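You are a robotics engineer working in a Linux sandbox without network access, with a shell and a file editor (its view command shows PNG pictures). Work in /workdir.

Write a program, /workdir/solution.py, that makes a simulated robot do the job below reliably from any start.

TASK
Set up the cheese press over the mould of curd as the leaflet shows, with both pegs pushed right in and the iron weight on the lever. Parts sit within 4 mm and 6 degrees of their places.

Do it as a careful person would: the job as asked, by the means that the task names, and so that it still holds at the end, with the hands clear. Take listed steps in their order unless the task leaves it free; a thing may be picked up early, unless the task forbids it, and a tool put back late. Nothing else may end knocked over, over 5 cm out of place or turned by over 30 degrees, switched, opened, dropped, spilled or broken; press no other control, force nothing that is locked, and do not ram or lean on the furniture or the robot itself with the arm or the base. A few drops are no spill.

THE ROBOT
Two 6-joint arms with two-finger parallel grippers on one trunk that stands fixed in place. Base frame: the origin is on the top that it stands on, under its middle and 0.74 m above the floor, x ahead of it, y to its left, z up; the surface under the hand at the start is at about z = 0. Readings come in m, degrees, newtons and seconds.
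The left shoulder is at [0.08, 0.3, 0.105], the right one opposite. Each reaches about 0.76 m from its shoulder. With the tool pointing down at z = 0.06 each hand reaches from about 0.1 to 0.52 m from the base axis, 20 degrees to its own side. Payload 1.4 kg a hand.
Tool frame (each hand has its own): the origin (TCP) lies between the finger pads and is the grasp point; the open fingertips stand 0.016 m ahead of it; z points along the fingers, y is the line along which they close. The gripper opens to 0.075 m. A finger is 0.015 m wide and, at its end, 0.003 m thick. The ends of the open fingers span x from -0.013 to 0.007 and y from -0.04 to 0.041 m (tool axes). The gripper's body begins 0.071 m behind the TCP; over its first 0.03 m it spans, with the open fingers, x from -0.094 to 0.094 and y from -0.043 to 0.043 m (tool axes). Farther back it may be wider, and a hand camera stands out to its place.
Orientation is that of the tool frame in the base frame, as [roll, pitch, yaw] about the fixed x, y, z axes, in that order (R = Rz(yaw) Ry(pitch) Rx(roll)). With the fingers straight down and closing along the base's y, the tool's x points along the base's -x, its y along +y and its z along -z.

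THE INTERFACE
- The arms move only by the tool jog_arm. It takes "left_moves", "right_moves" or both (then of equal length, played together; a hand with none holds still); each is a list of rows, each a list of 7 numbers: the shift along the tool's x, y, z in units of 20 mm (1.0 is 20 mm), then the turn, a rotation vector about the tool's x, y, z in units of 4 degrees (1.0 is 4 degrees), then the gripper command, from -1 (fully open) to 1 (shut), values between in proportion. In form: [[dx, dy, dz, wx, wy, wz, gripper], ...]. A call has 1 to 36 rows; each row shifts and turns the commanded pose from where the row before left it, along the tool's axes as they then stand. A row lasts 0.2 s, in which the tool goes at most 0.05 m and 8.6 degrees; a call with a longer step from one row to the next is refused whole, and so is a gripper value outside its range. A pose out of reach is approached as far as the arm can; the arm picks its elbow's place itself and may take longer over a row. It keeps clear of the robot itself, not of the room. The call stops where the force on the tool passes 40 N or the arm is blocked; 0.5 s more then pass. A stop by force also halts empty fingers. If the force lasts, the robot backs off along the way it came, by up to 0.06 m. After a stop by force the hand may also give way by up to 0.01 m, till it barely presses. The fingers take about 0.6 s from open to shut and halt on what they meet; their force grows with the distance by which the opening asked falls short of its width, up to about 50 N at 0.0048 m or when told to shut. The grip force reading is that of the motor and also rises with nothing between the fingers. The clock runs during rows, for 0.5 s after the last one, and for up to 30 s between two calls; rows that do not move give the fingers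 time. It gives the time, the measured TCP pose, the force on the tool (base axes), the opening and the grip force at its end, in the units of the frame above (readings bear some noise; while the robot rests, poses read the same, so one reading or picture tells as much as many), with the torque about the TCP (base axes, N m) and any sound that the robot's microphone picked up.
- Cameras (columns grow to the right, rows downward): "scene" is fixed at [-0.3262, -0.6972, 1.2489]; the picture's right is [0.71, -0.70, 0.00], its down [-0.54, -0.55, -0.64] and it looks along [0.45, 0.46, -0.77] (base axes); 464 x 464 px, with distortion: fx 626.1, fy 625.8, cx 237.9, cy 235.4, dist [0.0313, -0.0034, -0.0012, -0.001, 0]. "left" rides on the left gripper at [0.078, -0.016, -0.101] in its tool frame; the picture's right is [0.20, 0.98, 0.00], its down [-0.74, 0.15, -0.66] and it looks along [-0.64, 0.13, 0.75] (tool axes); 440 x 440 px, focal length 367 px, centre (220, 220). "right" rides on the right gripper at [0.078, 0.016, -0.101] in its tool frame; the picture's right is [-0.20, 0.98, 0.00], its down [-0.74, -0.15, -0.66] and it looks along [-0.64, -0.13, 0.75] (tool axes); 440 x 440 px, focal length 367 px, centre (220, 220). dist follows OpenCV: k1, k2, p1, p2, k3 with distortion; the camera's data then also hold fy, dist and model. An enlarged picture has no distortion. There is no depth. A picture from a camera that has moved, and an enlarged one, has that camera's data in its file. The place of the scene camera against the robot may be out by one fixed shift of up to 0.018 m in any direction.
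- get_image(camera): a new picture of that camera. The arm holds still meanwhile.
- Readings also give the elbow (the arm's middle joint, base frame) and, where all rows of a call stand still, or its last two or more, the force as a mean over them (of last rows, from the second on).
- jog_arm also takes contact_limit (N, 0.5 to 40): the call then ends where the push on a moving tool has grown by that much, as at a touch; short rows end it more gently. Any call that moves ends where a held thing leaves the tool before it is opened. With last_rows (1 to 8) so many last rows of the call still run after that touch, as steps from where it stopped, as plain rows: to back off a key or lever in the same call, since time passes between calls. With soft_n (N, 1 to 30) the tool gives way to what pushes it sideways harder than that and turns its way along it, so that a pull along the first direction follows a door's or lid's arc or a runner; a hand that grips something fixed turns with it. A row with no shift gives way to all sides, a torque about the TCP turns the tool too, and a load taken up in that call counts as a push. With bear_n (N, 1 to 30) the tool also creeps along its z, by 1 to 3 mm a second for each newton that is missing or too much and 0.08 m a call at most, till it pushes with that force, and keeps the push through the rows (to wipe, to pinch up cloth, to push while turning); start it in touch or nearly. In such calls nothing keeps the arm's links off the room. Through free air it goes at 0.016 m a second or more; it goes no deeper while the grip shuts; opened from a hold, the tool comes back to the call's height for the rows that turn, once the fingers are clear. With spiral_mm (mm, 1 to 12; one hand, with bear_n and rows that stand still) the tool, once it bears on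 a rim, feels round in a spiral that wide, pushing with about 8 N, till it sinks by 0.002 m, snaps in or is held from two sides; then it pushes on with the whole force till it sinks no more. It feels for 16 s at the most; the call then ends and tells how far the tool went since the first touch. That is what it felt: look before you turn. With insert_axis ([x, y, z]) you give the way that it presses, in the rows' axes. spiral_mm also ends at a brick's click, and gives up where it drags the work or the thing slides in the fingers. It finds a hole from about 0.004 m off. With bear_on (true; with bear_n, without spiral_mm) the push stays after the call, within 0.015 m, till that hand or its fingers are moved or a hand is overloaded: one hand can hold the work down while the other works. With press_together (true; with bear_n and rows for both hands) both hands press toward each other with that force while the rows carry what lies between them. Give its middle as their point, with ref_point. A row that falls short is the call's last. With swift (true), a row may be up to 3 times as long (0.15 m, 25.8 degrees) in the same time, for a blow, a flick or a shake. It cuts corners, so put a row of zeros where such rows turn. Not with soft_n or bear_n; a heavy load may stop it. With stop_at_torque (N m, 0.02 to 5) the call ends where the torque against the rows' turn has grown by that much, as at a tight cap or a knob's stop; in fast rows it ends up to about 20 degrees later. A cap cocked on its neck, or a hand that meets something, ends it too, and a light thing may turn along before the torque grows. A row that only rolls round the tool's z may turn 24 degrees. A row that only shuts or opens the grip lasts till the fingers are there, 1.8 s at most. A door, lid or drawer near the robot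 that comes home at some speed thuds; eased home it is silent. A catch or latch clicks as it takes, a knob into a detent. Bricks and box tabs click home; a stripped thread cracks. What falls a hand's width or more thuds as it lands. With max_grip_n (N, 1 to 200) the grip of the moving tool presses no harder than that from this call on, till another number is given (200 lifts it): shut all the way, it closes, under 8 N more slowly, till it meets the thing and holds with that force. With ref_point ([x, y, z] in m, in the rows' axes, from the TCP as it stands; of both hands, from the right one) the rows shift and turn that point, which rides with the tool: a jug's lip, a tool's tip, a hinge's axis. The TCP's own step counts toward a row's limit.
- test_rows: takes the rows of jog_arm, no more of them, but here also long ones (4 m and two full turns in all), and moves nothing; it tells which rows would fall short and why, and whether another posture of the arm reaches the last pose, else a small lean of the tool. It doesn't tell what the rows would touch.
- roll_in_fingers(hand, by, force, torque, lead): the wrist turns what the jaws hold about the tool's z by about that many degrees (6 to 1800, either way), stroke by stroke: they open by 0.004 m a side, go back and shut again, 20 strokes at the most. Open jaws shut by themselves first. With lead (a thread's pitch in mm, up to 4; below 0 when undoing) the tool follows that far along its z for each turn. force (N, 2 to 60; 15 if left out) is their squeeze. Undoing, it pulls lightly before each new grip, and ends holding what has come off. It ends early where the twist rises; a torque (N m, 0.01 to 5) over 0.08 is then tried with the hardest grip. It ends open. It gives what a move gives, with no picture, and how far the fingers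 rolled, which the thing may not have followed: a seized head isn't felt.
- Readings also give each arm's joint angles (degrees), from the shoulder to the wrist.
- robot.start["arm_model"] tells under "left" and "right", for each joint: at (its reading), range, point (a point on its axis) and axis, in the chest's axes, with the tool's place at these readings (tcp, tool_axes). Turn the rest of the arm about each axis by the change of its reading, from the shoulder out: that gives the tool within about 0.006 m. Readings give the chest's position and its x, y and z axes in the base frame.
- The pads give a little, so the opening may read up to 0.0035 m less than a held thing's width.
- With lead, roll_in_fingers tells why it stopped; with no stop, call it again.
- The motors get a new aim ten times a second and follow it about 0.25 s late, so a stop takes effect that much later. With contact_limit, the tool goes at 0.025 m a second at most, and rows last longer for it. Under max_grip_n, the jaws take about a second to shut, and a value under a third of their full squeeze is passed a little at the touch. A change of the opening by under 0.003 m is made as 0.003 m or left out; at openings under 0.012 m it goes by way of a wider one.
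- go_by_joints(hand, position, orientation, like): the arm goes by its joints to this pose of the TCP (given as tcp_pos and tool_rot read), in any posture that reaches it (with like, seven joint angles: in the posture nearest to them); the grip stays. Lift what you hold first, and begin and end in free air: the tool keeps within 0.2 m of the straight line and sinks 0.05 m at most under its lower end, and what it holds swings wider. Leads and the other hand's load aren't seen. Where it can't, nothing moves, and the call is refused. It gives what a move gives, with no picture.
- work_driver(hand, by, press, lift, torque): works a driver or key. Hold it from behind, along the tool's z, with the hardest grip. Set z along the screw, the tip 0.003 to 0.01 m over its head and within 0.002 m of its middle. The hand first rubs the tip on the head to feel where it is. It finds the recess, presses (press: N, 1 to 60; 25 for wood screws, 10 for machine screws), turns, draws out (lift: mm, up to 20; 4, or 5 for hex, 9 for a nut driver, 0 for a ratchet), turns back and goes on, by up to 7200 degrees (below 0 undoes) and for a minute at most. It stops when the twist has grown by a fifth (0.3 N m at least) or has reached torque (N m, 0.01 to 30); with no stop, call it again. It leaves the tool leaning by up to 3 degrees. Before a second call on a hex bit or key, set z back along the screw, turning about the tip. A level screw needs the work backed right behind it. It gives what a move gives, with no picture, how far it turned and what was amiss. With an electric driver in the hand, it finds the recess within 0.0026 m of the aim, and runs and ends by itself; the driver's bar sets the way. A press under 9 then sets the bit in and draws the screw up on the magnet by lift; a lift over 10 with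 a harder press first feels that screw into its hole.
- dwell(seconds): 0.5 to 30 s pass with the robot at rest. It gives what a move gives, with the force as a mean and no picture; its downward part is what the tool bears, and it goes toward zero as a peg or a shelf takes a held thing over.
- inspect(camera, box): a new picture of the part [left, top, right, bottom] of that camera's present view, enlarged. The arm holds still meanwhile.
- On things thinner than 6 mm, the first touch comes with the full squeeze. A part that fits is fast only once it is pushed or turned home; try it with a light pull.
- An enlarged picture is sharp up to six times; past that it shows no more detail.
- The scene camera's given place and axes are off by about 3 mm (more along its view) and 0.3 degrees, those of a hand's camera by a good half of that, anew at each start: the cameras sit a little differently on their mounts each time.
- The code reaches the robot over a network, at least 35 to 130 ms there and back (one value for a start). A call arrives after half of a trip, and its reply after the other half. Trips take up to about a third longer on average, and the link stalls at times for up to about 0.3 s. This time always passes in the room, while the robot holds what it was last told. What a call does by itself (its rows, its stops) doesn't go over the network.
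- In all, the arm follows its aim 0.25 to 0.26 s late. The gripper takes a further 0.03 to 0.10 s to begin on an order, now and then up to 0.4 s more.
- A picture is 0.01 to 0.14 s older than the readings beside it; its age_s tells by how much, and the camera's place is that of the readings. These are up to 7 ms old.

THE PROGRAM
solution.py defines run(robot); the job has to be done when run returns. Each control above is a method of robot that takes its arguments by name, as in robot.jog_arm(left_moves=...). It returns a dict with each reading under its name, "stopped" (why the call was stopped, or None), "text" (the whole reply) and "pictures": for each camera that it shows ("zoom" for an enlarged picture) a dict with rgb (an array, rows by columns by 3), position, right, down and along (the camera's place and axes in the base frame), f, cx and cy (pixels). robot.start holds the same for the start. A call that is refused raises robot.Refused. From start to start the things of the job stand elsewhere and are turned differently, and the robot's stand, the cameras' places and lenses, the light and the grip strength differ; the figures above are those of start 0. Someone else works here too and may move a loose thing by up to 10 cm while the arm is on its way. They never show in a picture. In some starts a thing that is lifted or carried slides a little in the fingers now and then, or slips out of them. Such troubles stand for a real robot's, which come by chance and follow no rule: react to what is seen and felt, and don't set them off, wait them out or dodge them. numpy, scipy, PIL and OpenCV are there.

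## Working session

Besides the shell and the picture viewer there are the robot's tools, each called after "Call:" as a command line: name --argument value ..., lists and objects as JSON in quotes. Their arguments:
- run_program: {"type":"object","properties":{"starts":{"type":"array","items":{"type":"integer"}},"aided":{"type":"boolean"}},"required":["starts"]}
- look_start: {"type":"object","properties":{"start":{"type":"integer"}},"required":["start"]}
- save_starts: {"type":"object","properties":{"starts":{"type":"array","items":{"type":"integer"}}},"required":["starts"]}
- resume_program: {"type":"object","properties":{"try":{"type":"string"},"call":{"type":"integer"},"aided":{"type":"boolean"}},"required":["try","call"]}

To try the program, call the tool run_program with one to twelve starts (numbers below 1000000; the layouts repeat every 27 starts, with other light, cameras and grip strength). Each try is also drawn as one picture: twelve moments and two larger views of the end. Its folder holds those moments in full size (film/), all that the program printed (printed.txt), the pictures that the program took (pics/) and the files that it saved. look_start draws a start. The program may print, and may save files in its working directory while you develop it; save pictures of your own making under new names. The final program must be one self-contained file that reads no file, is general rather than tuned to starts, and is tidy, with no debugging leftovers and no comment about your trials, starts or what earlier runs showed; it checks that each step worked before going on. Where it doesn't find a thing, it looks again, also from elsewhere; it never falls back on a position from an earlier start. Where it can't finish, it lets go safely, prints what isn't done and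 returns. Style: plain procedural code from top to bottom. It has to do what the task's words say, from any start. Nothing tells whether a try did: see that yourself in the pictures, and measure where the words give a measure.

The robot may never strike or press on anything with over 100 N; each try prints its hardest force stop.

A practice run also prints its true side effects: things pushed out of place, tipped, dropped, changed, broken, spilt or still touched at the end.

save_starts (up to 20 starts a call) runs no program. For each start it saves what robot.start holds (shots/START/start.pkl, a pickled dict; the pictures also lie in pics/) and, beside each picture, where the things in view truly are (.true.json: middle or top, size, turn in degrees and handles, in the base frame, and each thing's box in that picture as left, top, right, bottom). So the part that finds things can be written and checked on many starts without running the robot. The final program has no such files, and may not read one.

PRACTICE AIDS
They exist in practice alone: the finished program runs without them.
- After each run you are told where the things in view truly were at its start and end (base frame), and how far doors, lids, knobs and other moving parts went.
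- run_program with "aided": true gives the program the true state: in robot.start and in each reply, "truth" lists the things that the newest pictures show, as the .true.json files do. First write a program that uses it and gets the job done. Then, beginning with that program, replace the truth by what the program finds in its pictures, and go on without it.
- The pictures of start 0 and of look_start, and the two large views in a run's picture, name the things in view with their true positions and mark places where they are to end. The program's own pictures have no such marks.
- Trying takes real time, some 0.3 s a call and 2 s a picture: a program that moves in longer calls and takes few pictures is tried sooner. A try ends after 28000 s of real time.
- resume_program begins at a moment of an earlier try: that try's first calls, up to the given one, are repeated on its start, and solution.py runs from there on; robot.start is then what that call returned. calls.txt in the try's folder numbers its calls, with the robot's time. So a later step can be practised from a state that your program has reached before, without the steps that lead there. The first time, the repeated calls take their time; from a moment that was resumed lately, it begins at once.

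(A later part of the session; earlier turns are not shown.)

```bash
cd /workdir && sed -n 2562,2800p runs/028_start53/log.txt | grep -a -v "look \|TRUTH\|path\|arrived" | cut -c1-150 | head -120
```

```text
1806.7   468 PUT IN short peg left [ 0.3 -0.9 -0. ] [ 54.4 -15.  148.3 -44.2  73.6 -90.3]
1827.3   469    fit 1299 scene base q0.62 s0.7 n450 
1827.3   469    fit 1299 scene lever q0.55 s0.5 n117 
1827.3   469    fit 1299 scene cradle q0.59 s0.3 n250 
1827.3   469    fit 1299 scene rack q0.79 s0.2 n390 
1827.3   469    fit 1299 scene mould q0.63 s1.1 n78 
1827.3   470    fit 1299 scene peg block q0.75 s0.6 n226 
1827.3   470    fit 1299 scene dish q0.49 s1.4 n70 
1827.3   470    fit 1300 left short peg q0.71 s0.4 n717 
1829.9   470 line up short peg [47.1  3. ] 1.63
1829.9   471 watch right ['drilled post', 'short peg'] 40 1.63 [0.7 0.8 0.8]
1835.7   471    fit 1305 right base q0.70 s1.3 n372 
1835.7   471    fit 1305 right lever q0.67 s1.4 n612 
1835.7   471    fit 1305 right cradle q0.41 s1.3 n135 
1835.7   471    fit 1305 right drilled post q0.66 s0.7 n711 
1835.7   471    fit 1305 right plain post q0.72 s0.5 n177 
1835.7   471    fit 1305 right rail q0.75 s0.3 n360 
1835.7   472    fit 1305 right mould q0.71 s0.7 n498 
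1835.7   472    fit 1305 right dish q0.87 s1.1 n285 
1835.7   472    fit 1305 right follower q0.57 s0.6 n207 
1835.7   472    fit 1305 right long peg q0.77 s2.1 n97 
1835.7   472    fit 1305 right ram q0.54 s1.0 n204 
1835.7   472    fit 1305 right short peg q0.47 s1.1 n187 
1835.7   472    fit 1306 right drilled post q0.73 s0.8 n1590 
1835.7   472    fit 1306 right short peg q0.65 s1.3 n621 
1839.7   472    fit 1310 right drilled post q0.72 s0.8 n1612 
1839.7   472    fit 1310 right short peg q0.67 s1.6 n606 
1839.7   472 line up short peg [46.2  1.1] 0.65
1839.7   474 watch right ['drilled post', 'short peg'] 40 0.65 [0.5 0.5 0.5]
1843.6   474    fit 1313 right base q0.71 s0.6 n531 
1843.6   474    fit 1313 right lever q0.72 s0.8 n564 
1843.6   474    fit 1313 right drilled post q0.68 s0.6 n522 
1843.6   474    fit 1313 right plain post q0.64 s0.7 n507 
1843.6   474    fit 1313 right rail q0.71 s0.4 n390 
1843.6   474    fit 1313 right mould q0.67 s0.8 n384 
1843.6   474    fit 1313 right dish q0.87 s1.0 n361 
1843.6   474    fit 1313 right follower q0.58 s0.4 n162 
1843.6   474    fit 1313 right long peg q0.72 s0.8 n120 
1843.6   474    fit 1313 right ram q0.56 s1.1 n237 
1843.6   474    fit 1313 right short peg q0.65 s1.0 n142 
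1843.6   474    fit 1314 right drilled post q0.71 s0.5 n1308 
1843.6   474    fit 1314 right short peg q0.83 s0.7 n435 
1848.1   474    fit 1319 right drilled post q0.70 s0.5 n1302 
1848.1   474    fit 1319 right short peg q0.80 s0.8 n429 
1848.1   474 line up short peg [46.2  0.8] 0.49
1848.1   475 TAKE lever right [54.2 -6.7 22.2] [0.9 0.5 0. ] 2
1858.3   476    fit 1323 right base q0.87 s2.0 n93 
1858.3   476    fit 1323 right lever q0.75 s2.2 n1002 
1858.3   476    fit 1323 right cradle q0.69 s2.2 n238 
1858.3   476    fit 1323 right plain post q0.73 s0.5 n84 
1858.3   476    fit 1323 right rack q0.74 s1.1 n72 
1858.3   476    fit 1323 right rail q0.69 s0.7 n280 
1858.3   476    fit 1324 right lever q0.71 s1.0 n1206 
1862.7   476    fit 1328 right lever q0.83 s0.8 n1206 
1862.7   476 at grasp 0.45 [-0.5 -1.6  0.1 -0.1 -0.2 -0.1] [2.9 2.3 1.3]
1866.1   476 at grasp 0.2 [-0.8  0.7  0.6  0.  -0.1  0.1] [2.2 1.4 0.7]
1869.1   476 at grasp 0 [-0.8  0.1  0.3 -0.1 -0.3 -0.3] [-0.4 -0.   0.1]
1871.5   476 closed 21.6 53.8
1872.8   476    fit 1337 left drilled post q0.43 s0.6 n189 
1872.8   476    fit 1337 left lever q0.41 s1.0 n178 
1872.8   476 LEVEL [ 0.5 -7.8  2.4] [-0.   3.6  2. ] [-0.5 -0.5 -0.1]
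1876.7   477    fit 1341 left drilled post q0.72 s2.0 n292 slid 3
1876.7   477 LEVEL [-0.3 -5.3 -1.2] [-0.1 -0.2  1.6] [ 0.8 -1.2  1. ]
1880.2   477    fit 1345 left drilled post q0.70 s1.8 n244 
1880.2   477 LEVEL [-0.8 -2.  -1.2] [-0.7  0.6  0.7] [ 2.6 -1.9  0.7]
1883.3   477    fit 1349 left drilled post q0.62 s0.4 n279 
1883.3   477 LEVEL [-0.7 -1.5 -0.9] [-0.5  0.3  0.2] [6.1 0.4 2.1]
1886.3   477    fit 1353 left drilled post q0.88 s0.8 n501 
1886.3   477    fit 1353 left short peg q0.74 s0.4 n777 
1886.3   477    fit 1354 scene drilled post q0.67 s1.1 n774 
1886.3   477    fit 1354 scene short peg q0.74 s0.7 n295 
1887.8   477 line up short peg [50.5  6.6] 0.72
1891.6   477    fit 1360 left drilled post q0.87 s1.3 n529 
1891.6   477    fit 1360 left short peg q0.70 s0.4 n768 
1891.6   477 line up short peg [48.5  2.1] 0.76
1895.5   477    fit 1365 left drilled post q0.89 s0.5 n325 
1895.5   478    fit 1365 left short peg q0.75 s0.4 n777 
1895.5   478 line up short peg [47.1  2.5] 0.78
1897.6   478    fit 1368 left drilled post q0.90 s1.0 n310 
1897.6   478    fit 1368 left short peg q0.76 s0.4 n780 
1897.6   478 line up short peg [47.2  0.3] 0.79
1897.6   478 drive [47.2  0.3] -2.0 [-0.9  1.3 -0.2] 0.1
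1898.9   478 drive [43.2  1.9] 0.6 [ 2.9 -4.7 -0.1] 0.3
1900.2   478 drive [38.5  0.8] 1.4 [ 4.  -6.4  0.3] 0.2
1901.4   478 drive [32.7  0.3] 1.0 [ 3.4 -5.5  0.2] 0.1
1902.7   478 drive [30.3  0.5] 2.5 [ 5.2 -7.5  0.3] 0.4
1903.7   478 drive [26.3  0.3] 2.0 [ 4.6 -6.4  0.3] 0.2
1904.8   478 drive [25.4  1.7] 3.3 [ 6.  -7.5  0.3] 1.1
1904.8   478 CAUGHT short peg
1908.0   478    fit 1377 left drilled post q0.74 s0.6 n601 
1908.0   478    fit 1377 left short peg q0.74 s0.5 n729 
1908.0   478    fit 1378 scene drilled post q0.67 s1.3 n765 slid 3
1908.0   478    fit 1378 scene short peg q0.71 s1.3 n298 
1909.9   478 line up short peg [49.2  2.4] 1.11
1913.4   478    fit 1384 left drilled post q0.59 s0.9 n316 
1913.4   478    fit 1384 left short peg q0.76 s0.3 n774 
1913.4   478 line up short peg [47.1  1.4] 0.88
1917.3   479    fit 1389 left drilled post q0.61 s0.3 n414 
1917.3   479    fit 1389 left short peg q0.75 s0.3 n771 
1917.3   479 line up short peg [46.2  4.8] 0.91
1921.3   479    fit 1394 left drilled post q0.60 s0.8 n333 
1921.3   479    fit 1394 left short peg q0.76 s0.4 n771 
1921.3   479 line up short peg [46.6  0.6] 0.93
1921.3   479    fit 1395 left drilled post q0.51 s0.3 n186 
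1921.3   479 LEVEL [-0.3  3.6 -0.1] [ 0.4 -0.6 -0.5] [ 1.  -2.5  1.3]
1921.3   479    fit 1396 left drilled post q0.58 s0.2 n333 
1921.3   479    fit 1396 left short peg q0.77 s0.3 n771 
1921.3   479    fit 1397 scene drilled post q0.65 s0.7 n760 
1921.3   479    fit 1397 scene short peg q0.73 s0.6 n294 
1923.4   479 line up short peg [49.3  1. ] 0.66
1923.4   479 drive [49.3  1. ] -3.2 [-2.6  4.  -0.2] 0.3
1924.5   479 drive [46.1  0.7] 0.1 [ 1.9 -3.  -0.1] 0.2
1925.5   479 drive [40.5  1.5] 0.7 [ 2.8 -4.6  0.2] 0.2
1926.8   479 drive [35.4  0.4] 1.0 [ 3.2 -5.4  0.3] 0.1
1928.0   479 drive [31.3  0.3] 2.1 [ 4.5 -7.   0.5] 0.4
1929.1   479 drive [27.   0.3] 2.4 [ 5.  -7.7  0.3] 0.4
1930.1   479 drive [25.8  1.5] 3.1 [ 5.6 -7.7 -0.3] 1.0
1930.1   479 CAUGHT short peg
1933.2   480    fit 1407 left drilled post q0.53 s1.2 n336 
1933.2   480    fit 1407 left short peg q0.76 s0.4 n732 
```

```bash
cd /workdir && sed -n 80,110p src/p7_grasps.py; sed -n 1,130p src/p5_belief.py
```

```text
                              for share in (0.08, 0.2, 0.4, 0.6, 0.8, 1)], 0) > 0.006 for back in BACKS]).T
    good &= backs.any(1)
    table = {hand: np.array([closing_balls(hand, *gaps) for gaps in zip(opening[good], width[good])])
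             for hand in HANDS}
    return dict(table, G=G[good], width=width[good], opening=opening[good], merit=merit[good],
                backs=backs[good])


GRASPS = {name: grasp_table(name) for name in NEWTONS}


def reach_score(w, hand, tools):
    """1 where the joints are well within their range, 0 or less where they are not."""
    q = reading_for(w, hand, tools, 1)
    stretch = np.nan_to_num(q[..., 2] - LOW[2] - 8 * DEG) / 2
    score = np.minimum((np.minimum(joint_room(q), stretch) - DEG) / (10 * DEG), 1)
    for posture in w["shunned"][hand]:
        score = np.where(abs(q - posture).max(-1) < 0.25, 0.3 * score, score)
    return score


def shun(w, hand, posture, times=2):
    """Makes the postures near one that has failed less likely to be chosen."""
    w["shunned"][hand] += (posture,) * times


def all_told(*scores):
    """One score for several that all have to be good."""
    scores = np.array(np.broadcast_arrays(*scores))
    worth = 1 / (1 + (1 / np.clip(scores, 1e-6, 1) - 1).sum(0))
    return np.where(scores.min(0) > 0, worth, 0)
# ---------------------------------------------------------------- what is known, and how well
#
# One Kalman filter holds the errors of both arms and the poses of the cameras and things.
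# Each pose hangs on a parent: the room, an arm, a hand or another thing.

def doubt(shifts, turns):
    """The covariance of a pose from its spreads in mm and degrees."""
    return np.diag(np.r_[np.ones(3) * shifts * MM, np.ones(3) * turns * DEG] ** 2)


ARM_DOUBT = np.diag(np.r_[np.repeat([2.0, 0.5, 0.2], 6) ** 2 * DEG ** 2,
                          np.diag(doubt(4, 0.35)), np.diag(doubt(1.5, 0.1))])
PLAY = doubt(0.8, 0.15)
GOOD_FIT, BAD_FIT = 0.36, 0.22
# How far things are looked for, in mm; the far slide is only along their length.
FAR = 45
ANY_SLIDE = (4, 12, FAR)
PARK = np.array([-20, -35, 95, 45, 90, 0]) * DEG
CAMERAS = {"scene": "scene", "left": "left camera", "right": "right camera"}


def camera_pose(picture):
    turn = np.stack([picture[key] for key in ("right", "down", "along")], 1)
    return pose(Rotation.from_matrix(turn).as_matrix(), picture["position"])


def read_pose(reply, hand):
    turn = Rotation.from_euler("xyz", reply[hand + "_tool_rot"], degrees=True)
    return pose(turn.as_matrix(), reply[hand + "_tcp_pos"])


def read_joints(reply, hand):
    rounded = np.delete(reply[hand + "_joint angles"], 2) * DEG
    exact = joints_for(hand, read_pose(reply, hand))
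    return exact if abs(exact - rounded).max() < DEG else rounded


def new_world(robot):
    start = robot.start
    sizes = {hand + " arm": len(ARM_DOUBT) for hand in HANDS}
    sizes.update({name: 6 for name in (*HANDS, *CAMERAS.values(), *SHAPES)})
    ends = np.cumsum(list(sizes.values()))
    w = {"robot": robot, "rng": np.random.default_rng(0), "frames": {},
         "block": {name: slice(end - n, end) for (name, n), end in zip(sizes.items(), ends)},
         "cov": np.zeros((ends[-1], ends[-1])), "lens": start["pictures"], "done": [],
         "floor": 0.0, "span": (-1, 1), "astray": set(), "step": None, "tints": {}, "faith": {}, "lead": {}, "hints": [], "hinted": 0,
         "barred": []}
    for key, value in (("errors", np.zeros(len(ARM_DOUBT))), ("load", (0.0, np.zeros(3))),
                       ("held", None), ("grasp", None), ("shunned", ()), ("opening", OPEN), ("width", OPEN), ("bias", np.zeros(6))):
        w[key] = dict.fromkeys(HANDS, value)
    w["q"] = {hand: read_joints(start, hand) for hand in HANDS}
    w["aim"] = dict(w["q"])
    set_frame(w, "scene", "room", camera_pose(start["pictures"]["scene"]), doubt(9, 0.3))
    for hand in HANDS:
        block = w["block"][hand + " arm"]
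        w["cov"][block, block] = ARM_DOUBT
        set_frame(w, hand, hand + " arm", np.eye(4), PLAY)
        mount = inverse(read_pose(start, hand)) @ camera_pose(start["pictures"][hand])
        set_frame(w, CAMERAS[hand], hand, mount, doubt(1.6, 0.2))
    return w


def set_frame(w, name, parent, T, spread, slope=None):
    """Hangs a pose on a parent; slope tells how it depends on what was known before."""
    block, cov = w["block"][name], w["cov"]
    slope = np.zeros((6, len(cov))) if slope is None else slope
    cross = slope @ cov
    cross[:, block] = cross @ slope.T + spread
    cov[block], cov[:, block] = cross, cross.T
    w["frames"][name] = (parent, T)


def loosen(w, name, spread):
    block = w["block"][name]
    w["cov"][block, block] += spread


def load_torques(w, hand, frames):
    newtons, point = w["load"][hand]
    return torques(hand, frames, point, -newtons * UP)


def bending(w, hand, q):
    """What the errors of the joints' readings grow with: nothing, the angle, the burden."""
    frames = links(hand, q)
    burden = torques(hand, frames, (-0.04, 0, -0.13), -12 * UP) + load_torques(w, hand, frames)
    return np.stack([np.ones_like(burden), q - PARK, burden], -2)


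def arm_pose(w, hand, q):
    """Where the tool truly is when the joints read q, and the frames of the links."""
    errors, foot = w["errors"][hand], shift(*shoulder(hand))
    frames = links(hand, q + (bending(w, hand, q) * errors[:18].reshape(3, 6)).sum(-2))
    stand = foot @ from_twist(errors[18:24]) @ inverse(foot)
    return stand @ frames[-1] @ from_twist(errors[24:]), frames


def true_pose(w, hand, q):
    return arm_pose(w, hand, q)[0] @ w["frames"][hand][1]


def reading_for(w, hand, T, rounds=2):
    """What the joints have to read for the tool to be truly at T."""
    q = joints_for(hand, T)
    for _ in range(rounds):
        q = joints_for(hand, T @ inverse(true_pose(w, hand, q)) @ tool_pose(hand, q))
    return q


def locate(w, name):
    """A pose in the room, and how it changes with the filter's state."""
    if name in w["frames"]:
        parent, T = w["frames"][name]
        P, slope = locate(w, parent)
        slope = adjoint(inverse(T)) @ slope
        slope[:, w["block"][name]] += np.eye(6)
        return P @ T, slope
    slope = np.zeros((6, len(w["cov"])))
    if name == "room":
        return np.eye(4), slope
    hand = name.split()[0]
    T, frames = arm_pose(w, hand, w["q"][hand])
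    ways, pivots = joint_lines(hand, frames)
    joints = np.c_[np.cross(ways, T[:3, 3] - pivots) @ T[:3, :3], ways @ T[:3, :3]].T
    slope[:, w["block"][name]] = np.hstack(
        [joints * row for row in bending(w, hand, w["q"][hand])]
        + [adjoint(inverse(T) @ shift(*shoulder(hand))), np.eye(6)])
    return T, slope
```

```bash
cd /workdir && sed -n 130,335p src/p5_belief.py
```

```text
def where(w, name):
    return locate(w, name)[0]


def relative(w, parent, name):
    """A pose in another's frame, its slope and its covariance."""
    (A, a), (B, b) = locate(w, parent), locate(w, name)
    T = inverse(A) @ B
    slope = b - adjoint(inverse(T)) @ a
    return T, slope, slope @ w["cov"] @ slope.T


def rehang(w, name, parent, spread, turned=np.eye(4)):
    """Gives a thing a new parent, and new axes if it is turned into itself."""
    T, slope, _ = relative(w, parent, name)
    set_frame(w, name, parent, T @ turned, spread, adjoint(inverse(turned)) @ slope)


def correct(w, slope, values, noise):
    """Takes in a measurement."""
    cross = w["cov"] @ slope.T
    gain = np.linalg.solve(slope @ cross + noise, cross.T).T
    w["cov"] -= gain @ cross.T
    w["cov"] = (w["cov"] + w["cov"].T) / 2
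    change = gain @ values
    for hand in HANDS:
        w["errors"][hand] = w["errors"][hand] + change[w["block"][hand + " arm"]]
    for name, (parent, T) in w["frames"].items():
        w["frames"][name] = (parent, T @ from_twist(change[w["block"][name]]))


def take_in(w, reply):
    """Notes the readings of a reply; an arm's play changes as it moves."""
    w["reply"] = reply
    dev_reply(w, reply)  # DEV
    for hand in HANDS:
        q = read_joints(reply, hand)
        keep = np.exp(-np.linalg.norm((q - w["q"][hand]) * LEVERS) / 0.08)
        parent, T = w["frames"][hand]
        slope = np.zeros((6, len(w["cov"])))
        slope[:, w["block"][hand]] = keep * np.eye(6)
        set_frame(w, hand, parent, from_twist(keep * to_twist(T)), (1 - keep ** 2) * PLAY, slope)
        w["q"][hand], w["width"][hand] = q, reply[hand + "_grip_width"]
    return reply


def things(w, *but):
    return [(name, where(w, name)) for name in SHAPES if name in w["frames"] and name not in but]


# ---------------------------------------------------------------- looking

def scenery(w, viewer, *but):
    """All that can hide something from a camera, in the room's frame."""
    items = [("trunk", TRUNK, np.eye(4)), ("table", TABLE, np.eye(4))]
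    for hand in HANDS:
        solids = HAND_SOLIDS + finger_solids(w["width"][hand])
        if hand != viewer:
            frames = arm_pose(w, hand, w["q"][hand])[1]
            items += [(hand, LINK_SOLIDS[k], frames[k]) for k in LINK_SOLIDS]
            solids = solids + STALK
        items.append((hand, solids, where(w, hand)))
    return items + [(name, SHAPES[name], T) for name, T in things(w, *but)]


def seen_from(T, items):
    return [(name, solids, inverse(T) @ at) for name, solids, at in items]


def lens_view(w, camera):
    lens = w["lens"][camera]
    return {"f": lens["f"], "centre": np.array([lens["cx"], lens["cy"]]), "size": len(lens["rgb"])}


def in_sight(w, camera, points):
    """Which points of the room a camera sees, or would if they didn't lie in a thing."""
    view, T = lens_view(w, camera), where(w, CAMERAS[camera])
    X = apply(inverse(T), points)
    seen = in_frame(view, pixels(view, X), 15) & (X[:, 2] > 0.1)
    inside = room_to_things(np.c_[points, 0 * X[:, 0]][seen, None], obstacles(things(w))) < 0.003
    depth = cast(seen_from(T, scenery(w, camera)), X[seen] / X[seen, 2:])[0]
    seen[seen] = depth > X[seen, 2] - np.where(inside, 0.06, 0.015)
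    return seen & (X[:, 2] < (2 if camera == "scene" else 0.8))


def window(w, camera, name, points):
    """The square of a camera's view that holds these points of a thing, or None."""
    view = lens_view(w, camera)
    size = view["size"]
    T, _, spread = relative(w, CAMERAS[camera], name)
    X = apply(T, points)
    X = X[X[:, 2] > 0.04]
    if not len(X):
        return None
    uv = pixels(view, X)
    motion = pixel_motion(view, T, X.mean(0, keepdims=True))[0]
    blur = np.sqrt(np.linalg.eigvalsh(motion.T @ spread @ motion)[-1])
    low, high = np.maximum(uv.min(0) - 3 * blur, 0), np.minimum(uv.max(0) + 3 * blur, size)
    if (high - low).min() < 6:
        return None
    side = int(np.clip(max(1.15 * (high - low).max(), 16 * blur), size / 6 + 1, size))
    left, top = np.clip((low + high - side) / 2, 0, size - side).astype(int).tolist()
    return [left, top, left + side, top + side]


def marks_due(w, camera, square, name):
    """The edges of a thing that a picture of this square would show."""
    view, T = lens_view(w, camera), where(w, CAMERAS[camera])
    zoom = view["size"] / (square[2] - square[0])
    view.update(f=view["f"] * zoom, centre=(view["centre"] - square[:2]) * zoom)
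    return edge_marks(view, name, inverse(T) @ where(w, name), seen_from(T, scenery(w, camera, name)), 40)


def snap(w, camera, square=None):
    size = len(w["lens"][camera]["rgb"])
    reply = w["robot"].inspect(camera=camera, box=square or [0, 0, size, size])
    dev_reply(w, reply)  # DEV
    return dict(make_view(reply["pictures"]["zoom"]), camera=camera)


def fit_in(w, view, name, extra):
    camera = CAMERAS[view["camera"]]
    T, _, spread = relative(w, camera, name)
    others = seen_from(where(w, camera), scenery(w, view["camera"], name))
    return fit_part(view, name, T, 1.5 * (spread + extra) + doubt(0.3, 0.1), others, w["rng"])


def believe(w, view, name, fit):
    """Takes in a fit, with room for the flaws of the shape and the lens."""
    T, slope, _ = relative(w, CAMERAS[view["camera"]], name)
    sight = fit["middle"] - inverse(T)[:3, 3]
    flaws = doubt(0.15, 0.06)
    flaws[:3, :3] += np.outer(sight, sight) * (0.002 ** 2 + (0.00015 / fit["extent"]) ** 2)
    about = adjoint(shift(*fit["middle"]))
    basis, rows = np.linalg.qr(np.c_[fit["rows"], fit["swell"]])
    rows, swell = rows[:, :6], rows[:, 6]
    noise = np.eye(7) + np.outer(swell, swell) + rows @ about @ flaws @ about.T @ rows.T
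    correct(w, rows @ slope, basis.T @ fit["values"], noise)


def wobble(w, name, size):
    """The spread of a thing that may have slid by about size mm, in the fingers or as it stands."""
    parent, T = w["frames"][name]
    if size == FAR:
        return wobble(w, name, 2) + doubt(FAR * np.eye(3)[np.ptp(CORNERS[name], axis=0).argmax()], 0)
    if parent in HANDS:
        about, spread = adjoint(inverse(T)), doubt((1, 0.15, 1), (0.3, 1.2, 0.3))
    elif parent == "room" or name in UPRIGHT:
        about, spread = adjoint(pose(where(w, name)[:3, :3].T)), doubt((1, 1, 0.1), (0.05, 0.05, 0.5))
    elif "peg" in name:
        about, spread = np.eye(6), doubt((0.1, 0.1, 1), (0.2, 0.2, 0))
    else:
        about, spread = np.eye(6), doubt(0.2, 0.15) if "post" in name else doubt(0.7, 0.5)
    return size ** 2 * about @ spread @ about.T


def stand_at(w, name, T, size):
    """Notes that a thing stands at T, give or take size mm."""
    set_frame(w, name, "room", T, doubt(0.5, 0.15))
    loosen(w, name, wobble(w, name, size))


def measure(w, view, name, slides=()):
    """True if the picture shows the thing where it should be, or slid by one of the given
    distances; False if it is plainly not there; None if the picture can't tell."""
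    best = None
    for size in (0, *slides):
        extra = wobble(w, name, size)
        fit = fit_in(w, view, name, extra)
        if fit and fit["length"] > 60:
            fit["quality"] = min(fit["quality"], 1.6 * fit["weakest"])
            worth = fit["quality"] - 0.1 * (size > 0) - 0.12 * (size == FAR) - 0.1 * max(fit["surprise"] - 3.5, 0)
            if best is None or worth > best["worth"]:
                best = dict(fit, worth=worth, extra=extra)
                best["slid"] = size  # DEV
        if best is None or best["worth"] > GOOD_FIT + 0.2:
            break
    dev_fit(w, view, name, best)  # DEV
    if best is None or best["worth"] < GOOD_FIT:
        return False if best and best["quality"] < BAD_FIT else None
    loosen(w, name, best["extra"])
    believe(w, view, name, best)
    return True


def look(w, camera, names, points=None, slides=(3,)):
    """Pictures the last named thing, or some points of it, and measures all that are named."""
    square = window(w, camera, names[-1], CORNERS[names[-1]] if points is None else points)
    if square is None or all(marks_due(w, camera, square, name)["length"].sum() < 80 for name in names):
        return None
    view = snap(w, camera, square)
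    for name in names[:-1]:
        measure(w, view, name, slides[:1])
    return measure(w, view, names[-1], slides)


def look_round(w, camera):
    """Measures all that a camera's whole view shows, the big things first; tells which loose ones are amiss."""
    view = snap(w, camera)
    names = sorted((name for name, _ in things(w, "leaflet")), key=lambda name: -np.ptp(CORNERS[name], axis=0).sum())
    loose = [name for name in names if name in NEWTONS and w["frames"][name][0] in ("room", *HANDS)]
    return [name for name in names if measure(w, view, name, [FAR] * (name in loose)) is False and name in loose]
```

```bash
cd /workdir && sed -n 2562,2990p runs/028_start53/log.txt | grep -a -v " fit \|TRUTH\|path\|arrived" | cut -c1-130 | sed -n 38,140p; cat src/p2_shapes.py | sed -n 1,75p
```

```text
1928.0   479 drive [31.3  0.3] 2.1 [ 4.5 -7.   0.5] 0.4
1929.1   479 drive [27.   0.3] 2.4 [ 5.  -7.7  0.3] 0.4
1930.1   479 drive [25.8  1.5] 3.1 [ 5.6 -7.7 -0.3] 1.0
1930.1   479 CAUGHT short peg
1935.1   480 line up short peg [49.4  1.4] 0.76
1938.6   480 line up short peg [47.4  0.6] 0.74
1938.6   480 LEVEL [ 0.5  5.4 -0. ] [ 0.4 -0.6 -1. ] [ 1.  -2.1  1.4]
1941.1   481 line up short peg [49.1  0.4] 0.59
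1941.1   481 drive [49.1  0.4] -3.1 [-2.6  4.1 -0.3] 0.3
1942.2   481 drive [44.6  1.5] 0.4 [ 2.3 -4.1 -0.3] 0.1
1943.5   481 drive [38.9  1. ] 1.3 [ 3.5 -6.1  0.3] 0.1
1944.7   481 drive [33.8  1.5] 0.8 [ 2.8 -4.7  0. ] 0.1
1946.0   481 drive [29.1  0.4] 0.8 [ 2.8 -4.8 -0.2] 0.3
1947.2   481 drive [25.8  0.3] 2.2 [ 4.4 -6.8 -0. ] 0.7
1948.3   481 drive [24.5  0.7] 4.5 [ 7.2 -9.6  0.2] 0.9
1948.3   481 CAUGHT short peg
1966.0   491 ROUTE short peg 2.25 0 0
1966.0   491 PUT IN short peg left [ 0.3 -0.9 -0.3] [ 52.7 -19.2 135.2 -11.1  69.8 -97.5]
1980.8   492 line up short peg [48.7  3.1] 1.85
1980.8   493 watch right ['drilled post', 'short peg'] 40 1.85 [0.8 0.8 0.8]
1991.4   494 line up short peg [46.3  1.3] 0.6
1993.5   495 line up short peg [46.1  0.5] 0.57
1993.5   495 TAKE lever right [54.2 -6.7 22.2] [0.9 0.5 0. ] 2
2007.0   497 at grasp 0.45 [ 1.1  0.5  1.1 -0.4 -0.4 -0.5] [-4.6 -3.3 -1.5]
2008.4   497 at grasp 0.2 [-0.6 -1.2  1.2  0.  -0.3  0.5] [-0.6 -0.7 -1.6]
2014.1   497 at grasp 0 [ 0.5  2.4  0.  -0.3 -0.  -0.3] [-4.1 -3.  -0.4]
2016.3   497 closed 21.7 53.4
2017.6   497 LEVEL [0.7 0.5 8. ] [ 0.5  4.7 -0.2] [-2.7 -2.2 -0.4]
2021.6   497 LEVEL [-0.3 -0.2  1.2] [ 0.1 -0.  -0. ] [-2.5 -1.6 -1.7]
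2024.7   497 LEVEL [0.6 1.  0.4] [-0.2  0.1 -0.1] [-4.1 -2.9 -1.2]
2026.8   497 line up short peg [49.2  0.9] 0.6
2026.8   497 drive [49.2  0.9] -2.0 [-1.8  2.7  0.5] 0.1
2027.8   497 drive [44.8  1.9] 0.8 [ 2.2 -4.3 -0.8] 0.4
2029.1   498 drive [39.4  2.4] 0.9 [ 2.3 -4.6 -0.6] 0.4
2030.3   498 drive [34.   0.6] 0.9 [ 2.3 -4.6 -0.6] 0.2
2031.6   498 drive [28.3  0.8] 1.5 [ 2.9 -5.1 -0.6] 0.1
2032.8   498 drive [23.   0.6] 1.8 [ 3.4 -5.7 -0.7] 0.1
2034.0   498 drive [17.2  0.4] 1.6 [ 3.  -5.  -0.5] 0.1
2035.1   498 drive [14.3  0.1] 1.7 [ 3.1 -5.1 -0.6] 0.2
2035.1   498 drive [14.9  0.1] 1.7 [ 3.1 -5.1 -0.6] 0.3
2036.6   498 drive [10.1  0.5] 0.7 [ 1.9 -3.2 -0.6] 0.3
2037.9   498 drive [4.5 0.4] 0.4 [ 1.3 -2.3 -0.8] 0.1
2039.1   498 drive [-1.3  0.4] 0.5 [ 1.5 -2.6 -0.4] 0.1
2040.1   498 drive [-2.1  0.1] 1.6 [ 2.7 -3.8 -0.6] 0.4
2040.1   498 driven [-2.1  0.1]
2061.3   500 RESULT short peg [ 0.  -0.2  0.9  0.  -0.7 -0.1] True
2061.3   504 ROUTE weight 0.83 0 0
2061.3   504 TAKE weight left [-0.  -1.8 20.8] [-0.  -0.3 -0.9] 0
2080.2   504 at grasp 0.45 [-0.1  0.5 -0.4  0.  -0.1  0.1] [ 0.3 -1.9 -3.9]
2081.9   504 at grasp 0.2 [-0.3  0.2  1.1 -0.1 -0.  -0.4] [ 0.2 -2.2 -3.4]
2087.5   504 at grasp 0 [-0.2  0.5  1.1 -0.   0.1 -0.2] [ 0.4 -0.9 -0.7]
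2089.5   504 closed 49.5 54.0
2093.1   504 lift [ 0.1  0.2 -0.2 -0.2 -0.  -0.1] [0.  0.7 1.8] 49.5
2097.5   504 lift [ 0.5 -1.8 -2.5  0.5 -0.1  0.3] [ 0.3 -0.6 -0.5] 49.5
2097.5   504 SET DOWN weight left [270.3 218.2   0. ]
2116.3   506 ROUTE weight 1.69 0 0
2116.3   506 TAKE weight right [-3.   3.  22.4] [ 0.3  0.6 -0.8] 0
2134.1   507 at grasp 0.45 [-0.8  3.3  0.5  0.1 -0.3 -0.1] [ 0.5 -0.3 -0.6]
2138.3   507 at grasp 0.2 [-0.6 -0.5  0.4 -0.2 -0.1 -0. ] [ 0.3 -0.1 -0.8]
2139.7   507 at grasp 0 [ 0.8 -0.2  0.1  0.1  0.   0.1] [ 0.7  0.4 -0.7]
2141.8   507 closed 48.8 54.6
2146.0   507 lift [-0.1 -0.3  1.7 -0.   0.2  0. ] [-0.8 -2.2  3.3] 48.8
2150.5   507 lift [-0.3 -0.1 -2.1 -0.   0.2  0.1] [-0.7 -2.   2.9] 48.8
2150.5   508 ROUTE weight 3.38 0 0
2150.5   508 PUT IN weight right [ 0.6  0.1 -0.8] [ -7.4 -12.2  87.7  64.   78.7  -8.2]
2164.9   510 line up weight [39.2  1.5] 1.14
2164.9   512 watch left ['lever', 'weight'] 40 1.14 [0.9 0.9 0.9]
2185.0   513 line up weight [34.9  0.3] 0.67
2185.0   514 watch left ['lever', 'weight'] 40 0.67 [0.6 0.6 0.6]
2197.4   515 line up weight [35.5  0.4] 0.47
2197.4   515 drive [35.5  0.4] 0.7 [ 0.  -0.1 -0.3] 0.1
2198.7   515 drive [29.8  1.2] -0.6 [-0.4 -0.3  1. ] 0.4
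2199.9   515 drive [24.2  0.3] -1.0 [-0.4 -0.3  1.4] 0.3
2201.2   515 drive [19.7  0.4] -0.7 [-0.3 -0.1  1.1] 0.2
2202.3   515 drive [16.3  0.8] -0.4 [-0.3 -0.   0.8] 0.1
2202.3   515 drive [16.3  0.6] -0.4 [-0.3 -0.   0.8] 0.2
2203.7   515 drive [14.   0.6] 0.0 [-0.1 -0.   0.4] 0.3
2204.7   515 drive [9.  0.2] -0.8 [-0.3 -0.1  1.2] 0.5
2206.0   515 drive [1.  0.4] -1.3 [-0.5 -0.2  1.7] 0.2
2206.0   515 driven [1.7 0.4]
2212.2   516 RESULT weight [-0.2 -0.8  0.3  0.1 -0.2 -0.7] True
2212.2   516 EXAMINE weight [0.3 0.8] 1.6
2212.2   517 watch right ['lever', 'weight'] 40 1.6 [0.8 0.8 0.9]
2221.1   518 EXAMINE weight [0.3 0.4] 0.55
2221.1   518 EXAMINE weight [0.3 0.4] 0.55
2221.1   518 EXAMINE weight [0.3 0.4] 0.55
2221.1   518 EXAMINE short peg [-0.9  0.4] 1.14
2221.1   519 watch left ['drilled post', 'short peg'] 40 1.14 [0.6 0.6 0.7]
# ---------------------------------------------------------------- the things, in mm

def post_solids(stuff, slot, drilled):
    low = [bore(0, 14.2, 23.8, 8.8)] if drilled else []
    high = [bore(0, 216.1, 29.7, 8.8)] if drilled else []
    tines = [block(0, y, [(slot, 23.7, 8.4), (234.2, 23.7, 8.4), (238, 19, 3.6)], stuff, high)
             for y in (-10.65, 10.65)]
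    return [block(0, 0, [(0, 15.9, 19.9), (3, 19.8, 23.8), (29.3, 19.8, 23.8)], stuff, low),
            box(0, 0, 29.3, 148.2, 29.4, 35.5, stuff),
            box(0, 0, 148.2, slot, 23.7, 29.7, stuff)] + tines


def peg_solids(stuff, length):
    return [lathe(0, 0, [(-23.5, 14.8), (-20.8, 17.9), (-1.7, 17.9), (0, 14.9)], stuff),
            lathe(0, 0, [(0, 7.9), (length - 7, 7.9), (length, 2.9)], "brass")]


def cup_solids(stuff, levels, floor, inside):
    return [lathe(0, 0, levels, stuff, [lathe(0, 0, [(floor, inside), (levels[-1][0], inside)])])]


def pairs(a, b):
    return list(itertools.product((-a, a), (-b, b)))


SHAPES = {
    "base": [box(0, 0, 16, 46, 340, 112, "wood",
                 [box(x, 0, 16, 46, 20, 24) for x in (-130, 20)] + [bore(-130, 31, 112, 8.8)])]
    + [box(x, 0, 0, 16, 24, 132, "wood") for x in (-158, 158)]
    + [lathe(x - 55, y, [(46, 7.8), (50, 7.8), (53, 4)], "brass") for x, y in pairs(40.4, 40.4)],
    "dish": cup_solids("steel", [(0, 100), (2, 104), (18, 104)], 4, 96.7),
    "mould": cup_solids("white", [(0, 83), (72.1, 83)], 47.2, 77.3),
    "follower": [lathe(0, 0, [(0, 69.6), (2.9, 74.2), (13.9, 74.2)], "cream"),
                 lathe(0, 0, [(13.9, 29.5), (36.5, 29.5), (38, 26.5)], "cream")],
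    "drilled post": post_solids("dark", 205, True),
    "plain post": post_solids("wood", 199, False),
    "long peg": peg_solids("red", 80.5),
    "rail": [box(0, 0, 0, 15.6, 204, 48, "wood",
                 [box(x, 0, 0, 15.6, 25, 31) for x in (-75, 75)] + [box(0, 0, 0, 15.6, 19, 19)])],
    "ram": [block(0, 0, [(0, 14, 14), (3, 18.1, 18.1), (83, 18.1, 18.1), (86, 14, 14)], "pale")],
    "lever": [box(0, 0, 11.3, 33, 313.2, 11.9, "wood", [bore(-131.6, 22.3, 11.9, 8.8)]),
              box(-150.6, 0, -1, 11.3, 12, 11.9, "wood"),
              lathe(138.8, 0, [(33, 36), (36.1, 36)], "brass"),
              lathe(138.8, 0, [(36.1, 7.8), (58.7, 7.8), (62.2, 3.4)], "brass")],
    "short peg": peg_solids("blue", 38.5),
    "weight": cup_solids("iron", [(0, 50), (33, 50)], 0, 13),
    "rack": [box(0, 0, 0, 34.3, 190, 50, "pale",
                 [box(70, 0, 4, 34.3, 20, 20)] + [box(x, 0, 4, 34.3, 22, 26) for x in (0, -70)])],
    "peg block": [box(0, 0, 0, 44.3, 99.6, 89.6, "pale")],
    "cradle": [box(0, 0, 0, 4.2, 240, 36, "pale")]
    + [box(x, y, 4.2, 27.4, 20, 11, "pale") for x, y in pairs(110, 12.6)],
    "leaflet": [loft([[(-211, y - 2, z), (211, y - 2, z), (211, y + 2, z), (-211, y + 2, z)]
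                      for y, z in ((-94, 0), (57, 262))], "paper")],
}


def cup_outline(floor, height, diameter):
    wall = [box(diameter / 2 - 2, 0, 0, height, 4, diameter / 5, at=spin(2, a))
            for a in np.arange(16) * np.pi / 8]
    return [lathe(0, 0, [(0, diameter), (floor, diameter)])] + wall


BASE_OUTLINE = ([box(-81.5, 0, 16, 46, 177, 112), box(101.5, 0, 16, 46, 137, 112)]
                + [box(20, y, 16, 46, 26, 42) for y in (-35, 35)] + SHAPES["base"][1:])
OUTLINES = dict(SHAPES, base=BASE_OUTLINE, dish=cup_outline(4, 18, 104),
                mould=cup_outline(48, 72, 83),
                leaflet=[box(0, 15 * k, 53 * k, 53 * k + 53, 422, 193 - 30 * k) for k in range(5)])
CORNERS = {name: np.vstack([s["corners"] for s in solids]) for name, solids in SHAPES.items()}
MIDDLE = {name: (c.min(0) + c.max(0)) / 2 for name, c in CORNERS.items()}
ROUND = ("dish", "mould", "follower", "weight", "long peg", "short peg")
UPRIGHT = ("dish", "mould", "follower", "weight", "base")
```

```bash
cd /workdir && sed -n 1748,2100p runs/028_start39/log.txt | grep -a -v " fit \|TRUTH\|path\|arrived" | cut -c1-130 | sed -n 1,75p; grep -a -h "LEVEL" runs/02[578]_*/log.txt | awk '{print}' | cut -c14-80 | head -70
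```

```text
1283.3   366 PUT IN short peg left [ 0.6  0.1 -0.8] [-14.8  -1.9  85.   66.7  89.1 -35. ]
1304.3   369 line up short peg [50.1  5.2] 0.96
1304.3   370 watch right ['drilled post', 'short peg'] 40 0.96 [0.9 0.9 0.9]
1318.5   371 line up short peg [45.7  1.7] 0.7
1318.5   372 watch right ['drilled post', 'short peg'] 40 0.7 [0.6 0.6 0.6]
1328.5   373 line up short peg [45.9  0.3] 0.89
1328.5   375 watch right ['drilled post', 'short peg'] 40 0.89 [0.6 0.7 0.7]
1340.5   376 line up short peg [46.7  0.3] 0.65
1340.5   377 watch right ['drilled post', 'short peg'] 40 0.65 [0.5 0.5 0.5]
1355.8   378 line up short peg [47.2  0.7] 0.5
1355.8   379 TAKE lever right [60.6 -3.7 22.2] [1.  0.3 0. ] 0
1364.0   380 at grasp 0.45 [-1.6 -2.  -1.2  0.  -0.4  0.1] [ 0.6  0.3 -0.7]
1366.3   380 at grasp 0.2 [-0.9  1.2  1.1 -0.1 -0.2  0.1] [ 0.3 -0.   0.3]
1369.7   380 at grasp 0 [-0.2 -0.1  0.3 -0.   0.  -0. ] [0.5 0.3 0.5]
1371.7   380 closed 21.6 53.5
1372.8   380 LEVEL [ 1.5 -0.3  6. ] [-0.2  4.9  0.1] [ 0.  -0.1 -0.5]
1376.8   380 LEVEL [-0.5  0.   0.2] [ 0.1 -0.   0. ] [-0.2 -0.5 -0.4]
1378.5   380 line up short peg [48.6  0.3] 0.45
1378.5   380 drive [48.6  0.3] -1.0 [-0.8 -0.3  1. ] 0.1
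1379.4   381 drive [45.5  4.3] -0.6 [-0.5 -0.4  1.3] 0.8
1380.6   381 drive [40.5  4.6] -0.5 [-0.4 -0.5  2.1] 0.8
1381.8   381 drive [36.7  3. ] 0.2 [ 0.4 -0.2  1.1] 0.9
1382.9   381 drive [34.5  3.7] 1.1 [ 1.3 -0.6  0.6] 1.1
1383.9   381 drive [34.1  3.4] 1.2 [ 1.2 -1.   2. ] 1.0
1384.8   381 drive [33.6  2.7] 1.7 [ 1.6 -1.3  2.5] 0.9
1385.8   381 drive [33.3  2.2] 2.1 [ 2.  -1.5  2.8] 0.7
1386.8   381 drive [32.8  1.2] 2.7 [ 2.6 -1.6  2.6] 0.5
1386.8   381 CAUGHT short peg
1391.1   381 line up short peg [49.7  5. ] 0.96
1394.6   381 line up short peg [45.5  4. ] 0.32
1398.1   382 line up short peg [46.8  1.7] 0.31
1401.7   382 line up short peg [46.3  1.6] 0.29
1403.8   382 line up short peg [46.1  0.9] 0.27
1403.8   383 LEVEL [0.8 0.1 0.3] [ 0.2 -0.1  0.6] [-0.2 -0.4 -0.6]
1406.0   383 line up short peg [49.9  1. ] 0.62
1409.5   383 line up short peg [46.7  1.1] 0.28
1413.3   384 line up short peg [47.4  0.9] 0.26
1413.3   384 drive [47.4  0.9] -1.1 [-0.9 -0.2  1.4] 0.3
1414.6   384 drive [43.6  3.5] -0.3 [-0.1 -0.2  1.4] 0.7
1415.8   384 drive [38.2  3.8] -0.3 [-0.1 -0.1  1.7] 0.7
1416.9   384 drive [36.9  4.4] 0.7 [ 0.9 -0.2  1. ] 1.2
1417.9   384 drive [36.4  4.2] 1.0 [ 1.1 -1.   2.7] 1.2
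1418.9   384 drive [35.8  3.4] 1.3 [ 1.3 -1.1  3.1] 0.9
1419.9   384 drive [35.2  2.3] 1.7 [ 1.8 -0.9  2.6] 0.6
1420.9   384 drive [34.9  2. ] 2.8 [ 2.9 -0.8  0.7] 0.5
1420.9   384 CAUGHT short peg
1424.8   384 line up short peg [50.9  1. ] 0.67
1428.2   384 line up short peg [44.7  1.3] 0.31
1431.0   385 line up short peg [46.1  0.9] 0.28
1431.0   385 LEVEL [0.  0.1 0.3] [ 0.3 -0.2  0.6] [-0.4 -0.5 -0.7]
1433.0   385 line up short peg [49.   1.2] 0.44
1436.3   386 line up short peg [46.7  1. ] 0.27
1439.8   386 line up short peg [47.6  1.1] 0.27
1442.7   386 line up short peg [46.8  0.7] 0.25
1442.7   386 drive [46.8  0.7] -1.1 [-0.9  0.   0.9] 0.2
1444.0   386 drive [42.9  1.6] -0.6 [-0.4 -0.1  1.3] 0.4
1445.1   386 drive [38.5  1.6] -0.2 [0.1 0.  1.1] 0.5
1446.3   386 drive [34.4  1.5] 0.2 [0.5 0.1 0.5] 0.4
1447.5   386 drive [31.5  0.7] 0.7 [ 1.   0.2 -0.3] 0.2
1448.4   386 drive [24.8  0.7] 0.1 [0.4 0.3 0.4] 0.3
1449.6   386 drive [19.1  0.9] -0.0 [0.3 0.4 0.7] 0.4
1450.5   386 drive [14.4  0.4] 0.1 [ 0.4  0.6 -0. ] 0.2
1450.5   387 drive [15.2  0.4] 0.1 [ 0.4  0.6 -0. ] 0.3
1451.9   387 drive [9.8 1. ] -0.5 [-0.2  0.5  0.2] 0.1
1453.1   387 drive [5.  1.1] -0.0 [0.2 0.3 0. ] 0.2
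1454.2   387 drive [-0.3  0.9] 0.1 [0.3 0.1 0.3] 0.2
1455.2   387 drive [-1.2  1.1] 0.9 [ 1.2  0.4 -0.4] 0.5
1456.2   387 drive [-1.6  1.3] 1.9 [ 2.2  0.6 -1.5] 0.5
1457.1   387 drive [-1.6  0.7] 2.5 [ 2.9  0.8 -2.1] 0.4
1457.1   387 driven [-1.9  0.8]
1479.7   388 RESULT short peg [-0.2  0.2 -0.5  1.4  0.1  0.1] True
1479.7   390 ROUTE weight 1.69 0 0
1479.7   390 TAKE weight left [-3.  -3.  22.4] [ 0.4  0.5 -0.8] 0
1490.8   391 at grasp 0.45 [-2.3  0.4  0.3 -0.2 -0.4  0.1] [-1.8 -1.9  5.1]
1493.8   391 at grasp 0.2 [ 1.1 -0.5  1.5  0.1  0.2 -0. ] [-1.1 -0.7  3. ]
LEVEL [0.9 0.4 6.7] [-0.1  4.9 -0.3] [-0.  -0.2  0. ]
LEVEL [-0.2 -0.7  0.4] [0.  0.1 0.1] [-0.1 -0.  -0.7]
LEVEL [1.5 0.9 6.3] [ 0.2  4.4 -0.7] [-0.1  0.8 -0.8]
LEVEL [ 0.4 -0.8  0.1] [ 0.  -0.   0.2] [-0.2  0.2 -0.6]
LEVEL [ 1.5 -0.2  6.3] [-0.2  4.8 -0. ] [ 0.8  0.4 -0. ]
LEVEL [-0.6 -0.7 -0.3] [-0.  -0.1  0.2] [-0.5 -0.3 -0.2]
LEVEL [ 2.  -0.1  8. ] [0.2 5.1 0.5] [0.1 0.  0.1]
LEVEL [-0.4  0.   1.1] [ 0.   0.1 -0.3] [3.1 0.7 0.2]
LEVEL [-0.1  0.1  0.7] [ 0.2 -0.   0.2] [ 4.4  0.9 -0.2]
LEVEL [ 1.9 -0.2  6.2] [-0.1  4.8  0. ] [-0.1 -0.7  0. ]
LEVEL [ 0.9 -0.3  0.3] [-0.2  0.2  0.1] [-0.  -0.8 -0.9]
LEVEL [0.9 0.8 5.3] [ 0.5  4.5 -0. ] [-2.1 -1.3 -1.2]
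LEVEL [ 0.2 -0.1 -0.9] [-0.3 -0.2 -0.1] [-3.1 -1.3  1.2]
LEVEL [0.2 0.4 0. ] [-0.1 -0.3 -0.1] [-3.8 -1.7  1.1]
LEVEL [0.2 0.4 0.9] [ 0.1 -0.4 -0.1] [-3.8 -1.7  0.9]
LEVEL [ 3.  -0.6  8.4] [-0.   5.6  0.2] [0.2 0.2 0. ]
LEVEL [-0.6 -0.3  1.5] [-0.3 -0.1 -0. ] [-0.6 -0.7  1.8]
LEVEL [ 0.2 -0.1  0.6] [-0.2  0.3 -0. ] [ 0.1 -0.1  2.2]
LEVEL [ 0.7 -0.   6.2] [ 0.2  4.7 -0.1] [-1.4 -0.8 -0.3]
LEVEL [-0.5 -0.2 -0.3] [-0.3 -0.2  0.1] [-0.4 -0.  -0.2]
LEVEL [ 1.  -1.1  5.6] [ 0.2  4.8 -0.1] [ 2.6  0.3 -0.2]
LEVEL [-0.   0.   0.2] [ 0.1 -0.1 -0.1] [ 4.   1.  -0.4]
LEVEL [-1.  -0.5  6.9] [-0.2  4.9  0.1] [-1.3 -1.3 -0.1]
LEVEL [ 0.  -0.3  0.7] [0. 0. 0.] [-2.8 -2.3  0. ]
LEVEL [ 6.5 -0.5  5.3] [-0.   4.6  0. ] [-1.  -0.  -0.2]
LEVEL [ 0.4 -0.2  0.3] [ 0.2 -0.2  0.3] [-4.9 -1.1 -1.6]
LEVEL [-4.5  4.6  9. ] [ 0.6  4.5 -1.4] [ 0.4  0.1 -0.2]
LEVEL [ 9.1 -1.3  7.7] [ 0.8  1.1 -0.2] [12.8  3.1 -0. ]
LEVEL [3.8 0.5 4.4] [0.6 0.3 0.2] [ 6.2  1.9 -0.6]
LEVEL [0.9 0.6 3.4] [ 0.4  0.4 -0.1] [ 2.8  1.1 -1.3]
LEVEL [-4.8  0.3  7.1] [ 0.1  4.9 -0. ] [ 0.7  0.2 -0.2]
LEVEL [ 0.8 -0.1  0.3] [ 0.1 -0.1 -0. ] [-0.8 -0.2 -1. ]
LEVEL [0.5 0.  0.9] [-0.1 -0.2 -0.6] [ 0.1  0.3 -0.6]
LEVEL [ 0.2 -0.2  0.3] [0.1 0.1 0.3] [ 0.6  0.5 -0.2]
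LEVEL [ 1.4 -0.7  6.1] [-0.3  4.9 -0. ] [-1.2 -0.1 -0.2]
LEVEL [-0.4  0.3  1.2] [ 0.1  0.  -0.2] [-2.7 -0.5  0.4]
LEVEL [0.2 2.3 1.2] [-0.2  0.5 -0.9] [-1.9 -0.4 -0.1]
LEVEL [1.  1.5 1.5] [0.1 0.1 0. ] [-3.5 -0.4 -0.2]
LEVEL [0.6 0.4 7. ] [0.  5.  0.1] [-2.6 -1.8 -0.7]
LEVEL [ 0.4  0.  -0.1] [-0.  -0.2 -0.1] [-1.1 -0.7 -0.5]
LEVEL [ 1.5 -0.3  6. ] [-0.2  4.9  0.1] [ 0.  -0.1 -0.5]
LEVEL [-0.5  0.   0.2] [ 0.1 -0.   0. ] [-0.2 -0.5 -0.4]
LEVEL [0.8 0.1 0.3] [ 0.2 -0.1  0.6] [-0.2 -0.4 -0.6]
LEVEL [0.  0.1 0.3] [ 0.3 -0.2  0.6] [-0.4 -0.5 -0.7]
LEVEL [ 0.5 -7.8  2.4] [-0.   3.6  2. ] [-0.5 -0.5 -0.1]
LEVEL [-0.3 -5.3 -1.2] [-0.1 -0.2  1.6] [ 0.8 -1.2  1. ]
LEVEL [-0.8 -2.  -1.2] [-0.7  0.6  0.7] [ 2.6 -1.9  0.7]
LEVEL [-0.7 -1.5 -0.9] [-0.5  0.3  0.2] [6.1 0.4 2.1]
LEVEL [-0.3  3.6 -0.1] [ 0.4 -0.6 -0.5] [ 1.  -2.5  1.3]
LEVEL [ 0.5  5.4 -0. ] [ 0.4 -0.6 -1. ] [ 1.  -2.1  1.4]
LEVEL [0.7 0.5 8. ] [ 0.5  4.7 -0.2] [-2.7 -2.2 -0.4]
LEVEL [-0.3 -0.2  1.2] [ 0.1 -0.  -0. ] [-2.5 -1.6 -1.7]
LEVEL [0.6 1.  0.4] [-0.2  0.1 -0.1] [-4.1 -2.9 -1.2]
LEVEL [-0.7 -1.5  6.1] [-0.7  5.1  0.3] [-2.4  8.2 -0.2]
LEVEL [ 0.5 -1.  -0.1] [0.2 0.7 0.1] [-3.2 10.7  0.2]
```

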